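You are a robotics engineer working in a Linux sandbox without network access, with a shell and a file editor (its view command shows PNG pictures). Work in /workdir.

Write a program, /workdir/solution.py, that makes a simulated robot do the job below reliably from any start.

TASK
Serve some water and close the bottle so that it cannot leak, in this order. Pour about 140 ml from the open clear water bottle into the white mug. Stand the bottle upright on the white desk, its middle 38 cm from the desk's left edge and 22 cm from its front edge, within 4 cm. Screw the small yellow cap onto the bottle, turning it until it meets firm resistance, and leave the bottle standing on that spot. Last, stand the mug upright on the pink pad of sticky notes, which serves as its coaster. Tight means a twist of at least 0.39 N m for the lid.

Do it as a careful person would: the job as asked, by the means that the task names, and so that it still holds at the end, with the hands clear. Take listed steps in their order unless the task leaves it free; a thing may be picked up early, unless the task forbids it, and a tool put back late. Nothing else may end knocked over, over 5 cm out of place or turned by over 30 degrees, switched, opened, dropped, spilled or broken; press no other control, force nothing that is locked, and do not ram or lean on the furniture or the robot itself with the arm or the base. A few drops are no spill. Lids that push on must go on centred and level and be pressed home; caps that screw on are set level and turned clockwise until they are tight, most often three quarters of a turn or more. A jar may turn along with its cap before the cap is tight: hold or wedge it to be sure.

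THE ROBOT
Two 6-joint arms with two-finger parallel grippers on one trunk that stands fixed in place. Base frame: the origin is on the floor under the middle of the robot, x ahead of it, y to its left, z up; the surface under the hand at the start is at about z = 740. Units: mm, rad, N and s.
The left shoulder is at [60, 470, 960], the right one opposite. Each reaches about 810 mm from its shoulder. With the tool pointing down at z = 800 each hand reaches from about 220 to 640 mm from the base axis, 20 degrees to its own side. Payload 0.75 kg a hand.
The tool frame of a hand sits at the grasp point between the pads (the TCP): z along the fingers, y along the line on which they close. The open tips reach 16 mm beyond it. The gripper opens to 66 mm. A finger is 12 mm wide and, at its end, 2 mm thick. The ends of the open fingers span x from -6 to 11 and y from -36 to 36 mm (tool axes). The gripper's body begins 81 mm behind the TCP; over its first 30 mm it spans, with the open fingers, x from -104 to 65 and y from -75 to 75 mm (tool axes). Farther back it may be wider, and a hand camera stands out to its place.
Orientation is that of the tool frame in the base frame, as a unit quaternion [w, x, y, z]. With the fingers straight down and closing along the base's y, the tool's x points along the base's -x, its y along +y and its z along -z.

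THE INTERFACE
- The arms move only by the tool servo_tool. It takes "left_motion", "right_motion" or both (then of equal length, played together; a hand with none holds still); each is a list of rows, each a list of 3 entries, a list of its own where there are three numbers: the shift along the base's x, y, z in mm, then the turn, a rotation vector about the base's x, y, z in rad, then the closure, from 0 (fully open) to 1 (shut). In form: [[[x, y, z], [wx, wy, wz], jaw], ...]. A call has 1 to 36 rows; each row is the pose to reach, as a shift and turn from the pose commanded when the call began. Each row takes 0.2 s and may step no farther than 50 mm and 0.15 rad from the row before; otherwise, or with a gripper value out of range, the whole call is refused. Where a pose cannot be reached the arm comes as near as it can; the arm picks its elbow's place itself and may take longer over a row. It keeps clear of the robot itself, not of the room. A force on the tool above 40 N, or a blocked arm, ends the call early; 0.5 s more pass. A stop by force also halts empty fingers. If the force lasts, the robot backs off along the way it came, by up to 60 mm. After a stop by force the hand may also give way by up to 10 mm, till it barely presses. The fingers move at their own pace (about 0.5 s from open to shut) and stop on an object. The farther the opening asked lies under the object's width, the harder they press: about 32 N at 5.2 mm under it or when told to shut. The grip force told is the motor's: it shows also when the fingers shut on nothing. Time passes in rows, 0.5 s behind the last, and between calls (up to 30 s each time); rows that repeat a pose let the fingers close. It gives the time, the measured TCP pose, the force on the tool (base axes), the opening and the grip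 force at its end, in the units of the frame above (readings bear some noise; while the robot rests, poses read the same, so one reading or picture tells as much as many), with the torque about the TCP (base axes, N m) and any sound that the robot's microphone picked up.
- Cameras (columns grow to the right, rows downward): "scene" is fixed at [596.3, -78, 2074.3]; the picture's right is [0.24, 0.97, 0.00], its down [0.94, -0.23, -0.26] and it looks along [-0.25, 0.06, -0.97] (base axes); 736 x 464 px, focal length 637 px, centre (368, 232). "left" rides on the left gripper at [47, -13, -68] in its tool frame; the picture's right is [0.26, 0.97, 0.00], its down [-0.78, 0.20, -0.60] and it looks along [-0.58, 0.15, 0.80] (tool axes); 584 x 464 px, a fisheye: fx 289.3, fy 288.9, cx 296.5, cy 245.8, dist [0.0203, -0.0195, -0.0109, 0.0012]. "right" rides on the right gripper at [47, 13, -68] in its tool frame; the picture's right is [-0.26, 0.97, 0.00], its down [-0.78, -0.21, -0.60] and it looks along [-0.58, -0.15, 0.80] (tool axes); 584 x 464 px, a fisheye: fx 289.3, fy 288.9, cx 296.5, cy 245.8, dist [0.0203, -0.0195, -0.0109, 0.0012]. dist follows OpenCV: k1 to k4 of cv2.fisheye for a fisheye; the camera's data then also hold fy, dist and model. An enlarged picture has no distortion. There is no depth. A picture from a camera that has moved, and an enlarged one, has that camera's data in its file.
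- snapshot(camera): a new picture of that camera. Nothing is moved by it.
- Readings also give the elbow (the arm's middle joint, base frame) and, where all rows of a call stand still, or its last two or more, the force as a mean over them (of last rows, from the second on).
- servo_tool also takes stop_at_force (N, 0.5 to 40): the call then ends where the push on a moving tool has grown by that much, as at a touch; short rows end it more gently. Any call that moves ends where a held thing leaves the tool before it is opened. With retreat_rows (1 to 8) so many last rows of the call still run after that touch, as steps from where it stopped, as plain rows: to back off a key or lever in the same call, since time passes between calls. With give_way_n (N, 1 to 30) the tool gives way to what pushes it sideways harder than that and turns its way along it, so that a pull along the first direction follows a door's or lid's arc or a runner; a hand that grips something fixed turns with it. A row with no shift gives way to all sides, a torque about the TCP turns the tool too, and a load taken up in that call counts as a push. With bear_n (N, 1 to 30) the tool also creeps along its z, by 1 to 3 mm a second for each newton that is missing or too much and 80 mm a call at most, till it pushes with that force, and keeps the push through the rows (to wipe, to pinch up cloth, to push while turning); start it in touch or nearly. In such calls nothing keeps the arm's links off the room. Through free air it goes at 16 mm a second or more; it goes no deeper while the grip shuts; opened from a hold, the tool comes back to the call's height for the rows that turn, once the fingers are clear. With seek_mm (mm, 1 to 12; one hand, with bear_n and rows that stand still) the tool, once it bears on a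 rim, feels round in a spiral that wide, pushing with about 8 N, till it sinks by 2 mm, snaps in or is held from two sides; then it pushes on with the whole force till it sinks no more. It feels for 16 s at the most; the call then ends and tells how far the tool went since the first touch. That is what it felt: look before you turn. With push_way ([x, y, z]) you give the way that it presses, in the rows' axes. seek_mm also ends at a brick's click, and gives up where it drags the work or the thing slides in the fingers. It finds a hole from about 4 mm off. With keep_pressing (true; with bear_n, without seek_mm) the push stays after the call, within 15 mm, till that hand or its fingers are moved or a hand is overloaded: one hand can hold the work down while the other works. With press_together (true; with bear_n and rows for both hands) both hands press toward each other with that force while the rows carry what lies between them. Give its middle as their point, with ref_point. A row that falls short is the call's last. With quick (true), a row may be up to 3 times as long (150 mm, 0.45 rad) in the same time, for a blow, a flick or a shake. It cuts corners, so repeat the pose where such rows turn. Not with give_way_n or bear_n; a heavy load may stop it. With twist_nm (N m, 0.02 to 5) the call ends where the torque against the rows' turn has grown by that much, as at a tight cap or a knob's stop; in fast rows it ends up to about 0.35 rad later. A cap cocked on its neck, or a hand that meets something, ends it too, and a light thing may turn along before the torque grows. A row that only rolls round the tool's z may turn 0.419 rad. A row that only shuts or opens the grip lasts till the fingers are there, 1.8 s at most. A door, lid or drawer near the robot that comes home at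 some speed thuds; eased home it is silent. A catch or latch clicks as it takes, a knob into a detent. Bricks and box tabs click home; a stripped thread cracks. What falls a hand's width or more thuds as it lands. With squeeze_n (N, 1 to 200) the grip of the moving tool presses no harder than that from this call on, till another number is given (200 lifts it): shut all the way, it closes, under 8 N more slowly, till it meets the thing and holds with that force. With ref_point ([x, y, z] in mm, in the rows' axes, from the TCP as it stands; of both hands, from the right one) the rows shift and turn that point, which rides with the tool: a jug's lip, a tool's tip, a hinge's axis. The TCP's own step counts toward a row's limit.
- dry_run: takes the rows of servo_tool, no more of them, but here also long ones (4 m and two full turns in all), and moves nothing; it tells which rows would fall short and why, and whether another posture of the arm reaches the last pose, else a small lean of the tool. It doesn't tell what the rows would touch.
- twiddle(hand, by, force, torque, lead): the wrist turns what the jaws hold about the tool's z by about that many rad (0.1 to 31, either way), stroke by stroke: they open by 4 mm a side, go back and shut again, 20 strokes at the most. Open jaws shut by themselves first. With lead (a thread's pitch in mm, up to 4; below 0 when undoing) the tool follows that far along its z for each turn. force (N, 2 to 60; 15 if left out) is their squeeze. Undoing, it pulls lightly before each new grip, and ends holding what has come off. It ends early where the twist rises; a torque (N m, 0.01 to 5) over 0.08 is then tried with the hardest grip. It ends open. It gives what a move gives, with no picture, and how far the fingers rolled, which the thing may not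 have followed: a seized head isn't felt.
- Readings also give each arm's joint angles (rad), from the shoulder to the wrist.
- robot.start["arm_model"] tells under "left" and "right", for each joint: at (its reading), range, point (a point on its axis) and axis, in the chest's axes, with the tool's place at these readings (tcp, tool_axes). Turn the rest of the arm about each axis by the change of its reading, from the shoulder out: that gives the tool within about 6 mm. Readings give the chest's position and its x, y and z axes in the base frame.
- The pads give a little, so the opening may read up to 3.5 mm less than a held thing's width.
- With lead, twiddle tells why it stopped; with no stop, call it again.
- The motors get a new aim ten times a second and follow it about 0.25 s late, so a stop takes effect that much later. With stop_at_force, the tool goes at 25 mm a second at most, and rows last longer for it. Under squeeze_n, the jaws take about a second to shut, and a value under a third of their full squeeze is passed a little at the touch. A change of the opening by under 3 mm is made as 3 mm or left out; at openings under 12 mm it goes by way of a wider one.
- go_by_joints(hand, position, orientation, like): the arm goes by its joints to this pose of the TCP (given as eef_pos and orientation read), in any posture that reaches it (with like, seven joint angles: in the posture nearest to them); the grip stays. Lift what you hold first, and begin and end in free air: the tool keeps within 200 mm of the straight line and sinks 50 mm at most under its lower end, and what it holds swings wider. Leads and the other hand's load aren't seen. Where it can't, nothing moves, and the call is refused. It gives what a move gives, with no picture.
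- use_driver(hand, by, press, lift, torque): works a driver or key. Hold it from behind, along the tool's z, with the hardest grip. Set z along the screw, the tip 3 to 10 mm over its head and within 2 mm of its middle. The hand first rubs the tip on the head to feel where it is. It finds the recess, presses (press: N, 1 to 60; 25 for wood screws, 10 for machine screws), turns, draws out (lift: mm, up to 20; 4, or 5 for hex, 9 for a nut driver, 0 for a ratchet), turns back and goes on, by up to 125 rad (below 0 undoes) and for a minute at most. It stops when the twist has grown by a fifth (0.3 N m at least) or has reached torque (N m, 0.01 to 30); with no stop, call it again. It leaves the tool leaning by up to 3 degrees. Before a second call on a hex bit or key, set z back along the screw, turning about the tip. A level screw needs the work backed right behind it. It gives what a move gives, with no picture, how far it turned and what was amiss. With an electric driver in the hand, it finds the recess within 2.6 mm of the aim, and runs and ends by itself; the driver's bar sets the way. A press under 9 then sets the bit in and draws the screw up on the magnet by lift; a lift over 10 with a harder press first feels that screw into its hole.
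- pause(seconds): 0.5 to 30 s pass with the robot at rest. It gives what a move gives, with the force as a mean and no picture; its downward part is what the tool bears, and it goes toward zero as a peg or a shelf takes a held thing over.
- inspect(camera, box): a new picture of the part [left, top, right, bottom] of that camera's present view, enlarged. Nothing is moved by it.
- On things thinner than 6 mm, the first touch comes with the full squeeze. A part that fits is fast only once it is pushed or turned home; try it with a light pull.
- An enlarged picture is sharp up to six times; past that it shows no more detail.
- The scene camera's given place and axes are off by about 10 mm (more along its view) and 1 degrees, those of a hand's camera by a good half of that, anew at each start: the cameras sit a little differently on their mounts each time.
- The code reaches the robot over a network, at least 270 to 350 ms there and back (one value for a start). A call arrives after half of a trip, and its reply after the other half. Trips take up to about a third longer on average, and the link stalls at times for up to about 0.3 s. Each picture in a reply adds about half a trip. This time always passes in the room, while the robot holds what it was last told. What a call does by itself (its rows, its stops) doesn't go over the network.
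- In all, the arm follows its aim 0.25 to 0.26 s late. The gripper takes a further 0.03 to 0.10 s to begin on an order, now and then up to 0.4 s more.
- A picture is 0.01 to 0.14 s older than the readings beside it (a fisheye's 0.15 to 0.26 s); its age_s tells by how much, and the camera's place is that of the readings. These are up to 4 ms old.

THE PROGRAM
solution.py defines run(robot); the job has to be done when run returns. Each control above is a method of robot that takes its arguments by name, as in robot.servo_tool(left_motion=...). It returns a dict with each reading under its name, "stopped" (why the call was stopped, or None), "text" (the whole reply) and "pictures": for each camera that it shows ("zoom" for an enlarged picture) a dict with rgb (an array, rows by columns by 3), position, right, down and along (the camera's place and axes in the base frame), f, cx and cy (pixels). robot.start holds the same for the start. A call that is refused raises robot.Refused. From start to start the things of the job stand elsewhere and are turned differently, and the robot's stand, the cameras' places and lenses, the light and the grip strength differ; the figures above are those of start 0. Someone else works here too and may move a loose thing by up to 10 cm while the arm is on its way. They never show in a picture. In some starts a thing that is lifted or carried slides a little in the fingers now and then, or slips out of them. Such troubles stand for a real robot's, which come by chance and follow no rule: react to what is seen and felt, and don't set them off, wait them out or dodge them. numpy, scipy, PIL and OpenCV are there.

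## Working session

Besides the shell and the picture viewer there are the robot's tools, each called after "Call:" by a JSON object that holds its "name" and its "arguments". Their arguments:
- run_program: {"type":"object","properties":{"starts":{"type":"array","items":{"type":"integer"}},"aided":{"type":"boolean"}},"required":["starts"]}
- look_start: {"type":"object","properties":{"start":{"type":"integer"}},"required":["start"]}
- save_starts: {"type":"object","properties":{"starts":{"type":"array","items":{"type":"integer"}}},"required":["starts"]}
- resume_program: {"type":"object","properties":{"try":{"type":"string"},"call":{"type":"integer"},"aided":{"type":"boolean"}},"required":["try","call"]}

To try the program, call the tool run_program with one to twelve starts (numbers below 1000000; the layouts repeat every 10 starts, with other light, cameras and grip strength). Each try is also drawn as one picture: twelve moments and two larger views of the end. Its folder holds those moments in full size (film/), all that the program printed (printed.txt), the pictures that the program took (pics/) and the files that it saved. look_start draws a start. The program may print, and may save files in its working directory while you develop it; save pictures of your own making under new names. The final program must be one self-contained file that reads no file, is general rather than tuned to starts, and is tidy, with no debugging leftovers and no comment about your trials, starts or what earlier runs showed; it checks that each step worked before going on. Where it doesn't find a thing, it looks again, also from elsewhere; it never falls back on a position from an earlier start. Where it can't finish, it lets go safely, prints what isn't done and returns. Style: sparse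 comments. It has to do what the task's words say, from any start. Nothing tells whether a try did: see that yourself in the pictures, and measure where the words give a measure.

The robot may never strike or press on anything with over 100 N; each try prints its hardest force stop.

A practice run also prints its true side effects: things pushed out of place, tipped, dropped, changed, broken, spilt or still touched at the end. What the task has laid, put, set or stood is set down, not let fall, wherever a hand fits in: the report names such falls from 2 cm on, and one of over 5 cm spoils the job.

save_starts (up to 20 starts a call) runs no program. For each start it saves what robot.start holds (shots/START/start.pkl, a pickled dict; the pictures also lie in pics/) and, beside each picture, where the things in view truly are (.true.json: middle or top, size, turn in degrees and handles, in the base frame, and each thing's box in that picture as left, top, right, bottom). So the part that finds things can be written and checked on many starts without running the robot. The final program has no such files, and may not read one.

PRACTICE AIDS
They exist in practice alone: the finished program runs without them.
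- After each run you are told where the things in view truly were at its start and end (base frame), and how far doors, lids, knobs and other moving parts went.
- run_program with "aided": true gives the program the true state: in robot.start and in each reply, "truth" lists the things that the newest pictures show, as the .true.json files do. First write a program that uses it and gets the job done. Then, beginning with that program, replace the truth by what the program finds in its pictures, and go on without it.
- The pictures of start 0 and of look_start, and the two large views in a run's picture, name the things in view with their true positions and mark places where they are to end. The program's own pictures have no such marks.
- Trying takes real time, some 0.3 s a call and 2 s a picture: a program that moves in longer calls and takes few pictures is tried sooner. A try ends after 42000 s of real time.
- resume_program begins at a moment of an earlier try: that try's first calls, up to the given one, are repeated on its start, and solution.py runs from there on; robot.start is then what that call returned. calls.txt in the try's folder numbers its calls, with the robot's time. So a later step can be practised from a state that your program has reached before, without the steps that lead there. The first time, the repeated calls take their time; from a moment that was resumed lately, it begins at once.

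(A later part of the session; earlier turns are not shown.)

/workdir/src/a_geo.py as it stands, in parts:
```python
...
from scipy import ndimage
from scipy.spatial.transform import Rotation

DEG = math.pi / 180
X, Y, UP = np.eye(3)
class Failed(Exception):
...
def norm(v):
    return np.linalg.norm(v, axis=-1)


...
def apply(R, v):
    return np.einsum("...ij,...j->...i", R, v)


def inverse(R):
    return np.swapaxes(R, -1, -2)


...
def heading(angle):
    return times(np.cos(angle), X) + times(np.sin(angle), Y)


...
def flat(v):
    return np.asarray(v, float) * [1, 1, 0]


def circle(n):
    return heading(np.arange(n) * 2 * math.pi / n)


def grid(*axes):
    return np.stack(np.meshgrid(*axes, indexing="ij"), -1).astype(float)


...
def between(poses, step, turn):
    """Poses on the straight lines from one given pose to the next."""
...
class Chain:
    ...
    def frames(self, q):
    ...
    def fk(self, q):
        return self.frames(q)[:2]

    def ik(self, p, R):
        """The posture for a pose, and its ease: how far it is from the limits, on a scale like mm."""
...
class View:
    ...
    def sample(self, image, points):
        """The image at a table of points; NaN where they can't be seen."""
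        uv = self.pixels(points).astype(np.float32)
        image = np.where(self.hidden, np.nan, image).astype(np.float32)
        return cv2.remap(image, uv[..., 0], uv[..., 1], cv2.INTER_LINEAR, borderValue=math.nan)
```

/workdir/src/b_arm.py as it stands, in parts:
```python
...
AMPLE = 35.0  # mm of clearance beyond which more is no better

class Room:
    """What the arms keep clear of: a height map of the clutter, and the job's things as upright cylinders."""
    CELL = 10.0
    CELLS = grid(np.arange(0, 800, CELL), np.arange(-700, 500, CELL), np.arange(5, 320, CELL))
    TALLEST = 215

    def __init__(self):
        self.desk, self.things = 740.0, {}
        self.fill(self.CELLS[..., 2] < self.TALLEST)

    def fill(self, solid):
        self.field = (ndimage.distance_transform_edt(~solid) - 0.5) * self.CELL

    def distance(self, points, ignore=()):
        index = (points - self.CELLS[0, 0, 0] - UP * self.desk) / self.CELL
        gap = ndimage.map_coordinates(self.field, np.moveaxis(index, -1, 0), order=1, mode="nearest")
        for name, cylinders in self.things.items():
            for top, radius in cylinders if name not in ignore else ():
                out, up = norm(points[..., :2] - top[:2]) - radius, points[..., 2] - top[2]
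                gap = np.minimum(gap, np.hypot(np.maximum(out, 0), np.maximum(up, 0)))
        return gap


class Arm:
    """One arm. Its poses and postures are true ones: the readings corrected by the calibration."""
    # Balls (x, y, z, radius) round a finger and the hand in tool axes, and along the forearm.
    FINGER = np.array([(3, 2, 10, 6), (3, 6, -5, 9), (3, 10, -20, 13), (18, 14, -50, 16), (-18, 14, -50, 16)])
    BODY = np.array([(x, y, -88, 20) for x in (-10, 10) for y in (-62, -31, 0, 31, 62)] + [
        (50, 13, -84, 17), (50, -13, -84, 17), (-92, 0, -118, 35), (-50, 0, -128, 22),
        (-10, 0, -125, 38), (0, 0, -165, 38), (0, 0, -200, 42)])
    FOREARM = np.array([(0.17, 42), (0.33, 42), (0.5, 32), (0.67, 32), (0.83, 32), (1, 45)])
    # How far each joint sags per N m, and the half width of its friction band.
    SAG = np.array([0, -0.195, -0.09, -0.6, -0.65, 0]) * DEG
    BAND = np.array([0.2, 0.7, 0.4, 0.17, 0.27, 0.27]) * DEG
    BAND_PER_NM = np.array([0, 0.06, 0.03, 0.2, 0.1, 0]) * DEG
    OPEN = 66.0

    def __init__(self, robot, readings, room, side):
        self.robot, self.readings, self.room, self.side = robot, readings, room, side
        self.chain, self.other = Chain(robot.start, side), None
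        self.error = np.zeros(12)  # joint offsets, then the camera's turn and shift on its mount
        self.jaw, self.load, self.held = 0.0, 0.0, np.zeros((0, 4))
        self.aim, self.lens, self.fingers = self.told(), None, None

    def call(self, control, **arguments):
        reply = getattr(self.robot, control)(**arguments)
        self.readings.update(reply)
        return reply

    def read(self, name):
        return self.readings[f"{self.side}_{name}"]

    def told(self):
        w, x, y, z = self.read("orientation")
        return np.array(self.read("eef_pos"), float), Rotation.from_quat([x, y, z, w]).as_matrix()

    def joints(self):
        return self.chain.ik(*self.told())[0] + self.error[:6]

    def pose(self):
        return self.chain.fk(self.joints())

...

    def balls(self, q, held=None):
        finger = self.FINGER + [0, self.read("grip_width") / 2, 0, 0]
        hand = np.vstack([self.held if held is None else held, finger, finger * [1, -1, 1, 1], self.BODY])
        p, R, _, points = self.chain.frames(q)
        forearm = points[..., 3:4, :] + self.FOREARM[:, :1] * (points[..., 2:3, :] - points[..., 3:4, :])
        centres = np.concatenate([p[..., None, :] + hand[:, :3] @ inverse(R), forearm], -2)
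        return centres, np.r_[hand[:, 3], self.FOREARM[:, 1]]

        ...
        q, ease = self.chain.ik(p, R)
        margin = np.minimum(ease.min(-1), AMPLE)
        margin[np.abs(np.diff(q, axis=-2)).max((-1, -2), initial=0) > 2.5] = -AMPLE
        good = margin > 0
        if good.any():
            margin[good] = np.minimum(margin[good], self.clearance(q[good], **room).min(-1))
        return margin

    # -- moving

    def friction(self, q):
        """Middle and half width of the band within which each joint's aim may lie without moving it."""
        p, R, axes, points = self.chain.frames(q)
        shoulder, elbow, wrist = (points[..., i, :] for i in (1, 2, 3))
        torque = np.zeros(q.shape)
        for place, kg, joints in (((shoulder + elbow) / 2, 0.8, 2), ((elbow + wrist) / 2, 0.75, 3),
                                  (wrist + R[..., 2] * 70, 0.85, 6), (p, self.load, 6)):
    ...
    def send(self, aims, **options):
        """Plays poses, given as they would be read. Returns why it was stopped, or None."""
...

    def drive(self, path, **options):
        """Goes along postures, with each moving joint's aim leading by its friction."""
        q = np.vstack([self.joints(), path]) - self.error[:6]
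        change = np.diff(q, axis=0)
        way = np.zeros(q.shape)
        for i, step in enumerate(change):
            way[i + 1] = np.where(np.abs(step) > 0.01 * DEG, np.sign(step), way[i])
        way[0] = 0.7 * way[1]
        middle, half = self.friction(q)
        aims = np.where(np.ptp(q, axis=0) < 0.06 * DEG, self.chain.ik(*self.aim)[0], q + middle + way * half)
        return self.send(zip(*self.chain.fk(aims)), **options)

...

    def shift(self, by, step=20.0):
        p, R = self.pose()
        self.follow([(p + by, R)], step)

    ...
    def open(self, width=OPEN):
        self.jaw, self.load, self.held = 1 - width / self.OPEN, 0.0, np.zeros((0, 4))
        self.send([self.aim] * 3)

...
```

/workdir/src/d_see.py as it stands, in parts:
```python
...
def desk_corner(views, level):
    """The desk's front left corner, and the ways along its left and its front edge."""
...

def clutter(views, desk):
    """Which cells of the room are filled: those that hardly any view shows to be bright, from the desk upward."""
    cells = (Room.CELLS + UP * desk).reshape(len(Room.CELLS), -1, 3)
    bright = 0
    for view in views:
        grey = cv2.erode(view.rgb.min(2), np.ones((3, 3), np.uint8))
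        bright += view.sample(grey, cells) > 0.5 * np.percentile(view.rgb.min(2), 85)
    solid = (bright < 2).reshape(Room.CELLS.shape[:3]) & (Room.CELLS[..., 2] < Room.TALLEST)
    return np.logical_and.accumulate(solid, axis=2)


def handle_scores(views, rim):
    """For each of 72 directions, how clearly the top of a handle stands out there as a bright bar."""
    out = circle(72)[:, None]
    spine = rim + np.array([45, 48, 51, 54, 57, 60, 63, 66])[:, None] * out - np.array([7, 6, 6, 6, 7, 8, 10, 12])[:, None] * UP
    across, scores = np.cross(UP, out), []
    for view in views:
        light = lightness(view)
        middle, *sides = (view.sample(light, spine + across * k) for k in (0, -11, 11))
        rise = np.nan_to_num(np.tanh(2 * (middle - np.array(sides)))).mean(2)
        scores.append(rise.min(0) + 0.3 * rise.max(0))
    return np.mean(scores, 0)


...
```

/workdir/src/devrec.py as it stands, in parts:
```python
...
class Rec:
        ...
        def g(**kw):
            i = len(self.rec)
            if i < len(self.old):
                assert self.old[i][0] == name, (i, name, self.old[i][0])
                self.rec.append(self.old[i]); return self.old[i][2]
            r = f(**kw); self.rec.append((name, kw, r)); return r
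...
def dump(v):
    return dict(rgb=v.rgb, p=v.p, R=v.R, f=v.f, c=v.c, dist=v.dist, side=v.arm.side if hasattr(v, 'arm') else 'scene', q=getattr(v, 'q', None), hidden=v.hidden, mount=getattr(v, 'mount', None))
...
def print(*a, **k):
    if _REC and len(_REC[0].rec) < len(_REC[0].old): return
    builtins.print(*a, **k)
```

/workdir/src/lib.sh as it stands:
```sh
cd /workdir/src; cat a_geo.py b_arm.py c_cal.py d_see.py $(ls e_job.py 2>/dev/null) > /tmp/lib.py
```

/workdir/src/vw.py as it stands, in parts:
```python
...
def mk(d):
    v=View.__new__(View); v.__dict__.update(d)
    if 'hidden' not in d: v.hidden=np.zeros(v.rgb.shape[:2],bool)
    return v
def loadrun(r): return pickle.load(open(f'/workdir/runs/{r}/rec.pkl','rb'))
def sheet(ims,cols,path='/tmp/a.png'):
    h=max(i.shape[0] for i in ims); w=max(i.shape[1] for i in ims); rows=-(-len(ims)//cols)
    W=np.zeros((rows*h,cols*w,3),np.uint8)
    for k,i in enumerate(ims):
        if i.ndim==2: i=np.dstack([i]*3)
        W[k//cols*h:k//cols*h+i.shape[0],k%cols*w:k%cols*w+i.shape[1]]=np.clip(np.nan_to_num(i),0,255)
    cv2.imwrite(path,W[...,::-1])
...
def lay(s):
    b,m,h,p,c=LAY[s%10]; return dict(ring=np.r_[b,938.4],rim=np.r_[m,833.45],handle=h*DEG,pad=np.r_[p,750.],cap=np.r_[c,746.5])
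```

```bash
cd /workdir/src; python3 - <<'EOF'
s=open('b_arm.py').read()
a=s.index('class Room:'); b=s.index('class Arm:')
s=s[:a]+'''class Room:
    """What the arms keep clear of: a height map of the clutter, and the job's things as upright cylinders."""
    CELL = 10.0
    CELLS = grid(np.arange(0, 800, CELL), np.arange(-700, 600, CELL), np.arange(5, 360, CELL))
    TALLEST = 215
    # Top and radius of each cylinder, from the thing's place: that of its ring, its rim or its middle.
    SHAPES = {"bottle": [(-45, 33), (-25, 26), (20, 17)], "mug": [(2, 40)], "cap": [(7, 17)], "pad": [(0, 50)]}

    def __init__(self):
        self.desk, self.places, self.handle, self.lost = 740.0, {}, None, set()
        self.fill(np.full(self.CELLS.shape[:2], self.TALLEST))

    def fill(self, heights):
        self.field = (ndimage.distance_transform_edt(self.CELLS[..., 2] > heights[..., None]) - 0.5) * self.CELL

    def cylinders(self, ignore):
        for name, place in self.places.items():
            for up, radius in self.SHAPES[name] if name not in ignore else ():
                yield place + UP * up, radius + 100 * (name in self.lost)
        if "mug" in self.places and "handle" not in ignore:
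            top = self.places["mug"] - UP * 5
            yield from [(top, 78)] if self.handle is None else [(top + heading(self.handle) * r, 11) for r in (50, 67)]

    def distance(self, points, ignore=()):
        index = (points - self.CELLS[0, 0, 0] - UP * self.desk) / self.CELL
        gap = ndimage.map_coordinates(self.field, np.moveaxis(index, -1, 0), order=1, mode="nearest")
        for top, radius in self.cylinders(ignore):
            out, up = norm(points[..., :2] - top[:2]) - radius, points[..., 2] - top[2]
            gap = np.minimum(gap, np.hypot(np.maximum(out, 0), np.maximum(up, 0)) + np.minimum(np.maximum(out, up), 0))
        return gap


class Grasp:
    """How a thing is held: the tool's pose in the frame of the thing, whose turn in the room is called W."""
    HULLS = {"bottle": [(-168, 33), (-133, 33), (-98, 33), (-68, 33), (-35, 24), (0, 17)],
             "mug": [(-25, 46), (-65, 44)], "cap": [(0, 17)]}

    def __init__(self, name, offset, R, opening, handle=None):
        self.name, self.offset, self.R, self.opening, self.handle = name, np.array(offset, float), R, opening, handle

    def tool(self, place, W):
        p = place + apply(W, self.offset)
        return p, np.broadcast_to(W @ self.R, p.shape + (3,))

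    def thing(self, p, R):
        return p - R @ self.R.T @ self.offset, R @ self.R.T

    def balls(self):
        hull = np.array([(0, 0, up, radius) for up, radius in self.HULLS[self.name]], float)
        if self.handle is not None:
            hull = np.vstack([hull] + [np.r_[heading(self.handle) * 58 - UP * down, 20] for down in (25, 55)])
        return np.c_[(hull[:, :3] - self.offset) @ self.R, hull[:, 3]]


'''+s[b:]
s=s.replace('''        self.jaw, self.load, self.held = 0.0, 0.0, np.zeros((0, 4))
        self.aim, self.lens, self.fingers = self.told(), None, None
''','''        self.jaw, self.load, self.grasp = 0.0, 0.0, None
        self.aim, self.goal, self.way = self.told(), self.joints(), np.zeros(6)
        self.lens, self.fingers = None, None
''')
a=s.index('    def balls(self, q, held=None):'); b=s.index('    # -- moving')
s=s[:a]+'''    def balls(self, q, grasp=None, opening=None):
        grasp = grasp or self.grasp
        finger = self.FINGER + [0, (opening or self.read("grip_width")) / 2, 0, 0]
        hand = np.vstack([grasp.balls()] * bool(grasp) + [finger, finger * [1, -1, 1, 1], self.BODY]
                         if grasp else [finger, finger * [1, -1, 1, 1], self.BODY])
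        p, R, _, points = self.chain.frames(q)
        forearm = points[..., 3:4, :] + self.FOREARM[:, :1] * (points[..., 2:3, :] - points[..., 3:4, :])
        centres = np.concatenate([p[..., None, :] + hand[:, :3] @ inverse(R), forearm], -2)
        return centres, np.r_[hand[:, 3], self.FOREARM[:, 1]]

    def clearance(self, q, ignore=(), grasp=None, opening=None, other=None):
        """The gap to the room and to the other arm, which may be given as the balls that it will sweep."""
        centres, radii = self.balls(q, grasp, opening)
        carried = [g.name for g in (grasp, self.grasp, self.other.grasp) if g]
        gap = self.room.distance(centres, [*ignore, *carried] + ["handle"] * ("mug" in carried))
        body = -len(self.BODY) - len(self.FOREARM)
        gap[..., body:] = np.minimum(gap[..., body:], centres[..., body:, 2] - self.room.desk)
        if "other arm" not in ignore:
            theirs, sizes = other or self.other.balls(self.other.joints())
            for size in np.unique(sizes):
                gap = np.minimum(gap, KDTree(theirs[..., sizes == size, :].reshape(-1, 3)).query(centres)[0] - size)
        return (gap - radii).min(-1)

    def margins(self, p, R, **room):
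        """The least ease or clearance along each of a stack of paths."""
        q, ease = self.chain.ik(p, R)
        margin = np.minimum(ease.min(-1), AMPLE)
        margin[np.abs(np.diff(q, axis=-2)).max((-1, -2), initial=0) > 2.5] = -AMPLE
        good = margin > 0
        if good.any():
            margin[good] = np.minimum(margin[good], self.clearance(q[good], **room).min(-1))
        return margin

'''+s[b:]
s=s.replace('''        hand = np.vstack([grasp.balls()] * bool(grasp) + [finger, finger * [1, -1, 1, 1], self.BODY]
                         if grasp else [finger, finger * [1, -1, 1, 1], self.BODY])
''','''        hand = np.vstack([grasp.balls() if grasp else np.zeros((0, 4)), finger, finger * [1, -1, 1, 1], self.BODY])
''')
a=s.index('    def drive(self'); b=s.index('    def shift(self')
s=s[:a]+'''    def anchor(self):
        """Rows count from the pose last commanded; going to a pose by the joints makes that one known."""
        q = self.joints() - self.error[:6]
        p, R = self.chain.fk(q + self.friction(q)[0])
        self.call("go_by_joints", hand=self.side, position=p.tolist(), like=np.insert(q, 2, 0).tolist(),
                  orientation=np.roll(Rotation.from_matrix(R).as_quat(), 1).tolist())
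        self.aim = p, R

    def drive(self, path, onward=False, **options):
        """Goes along postures, with each moving joint's aim leading by its friction.

        It starts from where the arm is or, going onward, from where the last drive was to end."""
        q = np.vstack([self.goal if onward else self.joints(), path]) - self.error[:6]
        way = np.tile(self.way * onward, (len(q), 1))
        for i, step in enumerate(np.diff(q, axis=0)):
            way[i + 1] = np.where(np.abs(step) > 0.01 * DEG, np.sign(step), way[i])
        way[0] = 0.7 * way[1]
        middle, half = self.friction(q)
        aims = q + middle + way * half
        aims = aims[1:] if onward else np.where(np.ptp(q, axis=0) < 0.06 * DEG, self.chain.ik(*self.aim)[0], aims)
        stopped = self.send(zip(*self.chain.fk(aims)), **options)
        self.goal, self.way = self.joints() if stopped else path[-1], way[-1]
        return stopped

    def follow(self, poses, step=20.0, turn=0.1, onward=False, **options):
        """Goes straight through the poses; a stop is a failure unless one was asked for."""
        q, ease = self.chain.ik(*between([self.chain.fk(self.goal) if onward else self.pose(), *poses], step, turn))
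        if ease[1:].min() < -6 or np.abs(np.diff(q, axis=0)).max() > 1.5:
            raise Failed(f"the {self.side} hand can't reach {np.round(self.chain.fk(q[-1])[0])}")
        stopped = self.drive(q[1:], onward, **options)
        if stopped and not options:
            raise Failed(stopped)
        return stopped

'''+s[b:]
s=s.replace('''        self.jaw, self.load, self.held = 1 - width / self.OPEN, 0.0, np.zeros((0, 4))
''','''        self.jaw, self.load, self.grasp = 1 - width / self.OPEN, 0.0, None
''')
open('b_arm.py','w').write(s)
s=open('a_geo.py').read()
s=s.replace("from scipy.spatial.transform import Rotation","from scipy.spatial import KDTree\nfrom scipy.spatial.transform import Rotation")
open('a_geo.py','w').write(s)

s=open('d_see.py').read()
a=s.index('def clutter('); b=s.index('def handle_scores')
s=s[:a]+'''def clutter(views, corner, along_left, along_front, things):
    """The heights to keep above. Dark things fill what hardly any view shows to be bright, from the desk upward."""
    cells = Room.CELLS + UP * corner[2]
    bright = 0
    for view in views:
        grey = cv2.erode(view.rgb.min(2), np.ones((3, 3), np.uint8))
        bright += view.sample(grey, cells.reshape(len(cells), -1, 3)) > 0.5 * np.percentile(view.rgb.min(2), 85)
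    solid = (bright < 2).reshape(cells.shape[:3]) & (Room.CELLS[..., 2] < Room.TALLEST)
    heights = np.logical_and.accumulate(solid, axis=2).sum(2) * Room.CELL
    back, right = (cells[:, :, 0] - corner) @ along_left, (cells[:, :, 0] - corner) @ along_front
    nearest = np.min([norm(flat(cells[:, :, 0] - place)) for place in things], axis=0)
    heights = 0.85 * ndimage.median_filter(ndimage.grey_closing(heights * (nearest > 45), 5), 9)
    heights = np.maximum(heights, 95 * (back > 460)) * (nearest > 60)
    return np.select([right < -70, right < 0, back < -20], [300, 70, 110], heights)


'''+s[b:]
open('d_see.py','w').write(s)
EOF
sh lib.sh; cat > /tmp/h1.py <<'EOF'
import sys; sys.path.insert(0,'/workdir/src')
from vw import *
ims=[]; out={}
for s in range(10,20):
    d=loadrun(f'019_start{s}'); views=[mk(v) for v in d['V']['survey']]
    T=lay(s)
    c,a,b=desk_corner(views,742.)
    H=clutter(views,c,a,b,[T[k] for k in ('ring','rim','cap','pad')])
    out[s%10]=(c,a,b,H)
    print(s,c,a)
    im=cv2.resize(np.dstack([H*.85]*3).astype(np.uint8),None,fx=3,fy=3,interpolation=cv2.INTER_NEAREST)
    for k,col in (('ring',(0,120,255)),('rim',(255,255,255)),('cap',(255,255,0)),('pad',(255,100,200))):
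        cv2.circle(im,(int((T[k][1]+700)*.3),int(T[k][0]*.3)),9,col,1)
    ims.append(im)
sheet(ims,4); pickle.dump(out,open('/workdir/rooms.pkl','wb'))
EOF
python3 /tmp/h1.py
```

```text
10 [197.25 299.01 742.  ] [ 1. -0.  0.]
11 [196.77 296.95 742.  ] [1.   0.01 0.  ]
12 [193.06 246.   742.  ] [1. 0. 0.]
13 [199.02 245.   742.  ] [ 1. -0.  0.]
14 [202. 346. 742.] [1. 0. 0.]
15 [194.37 292.   742.  ] [1. 0. 0.]
16 [202.01 248.99 742.  ] [ 1. -0.  0.]
17 [198.76 298.99 742.  ] [1. 0. 0.]
18 [244.97 353.22 742.  ] [1. 0. 0.]
19 [252. 296. 742.] [1. 0. 0.]
```

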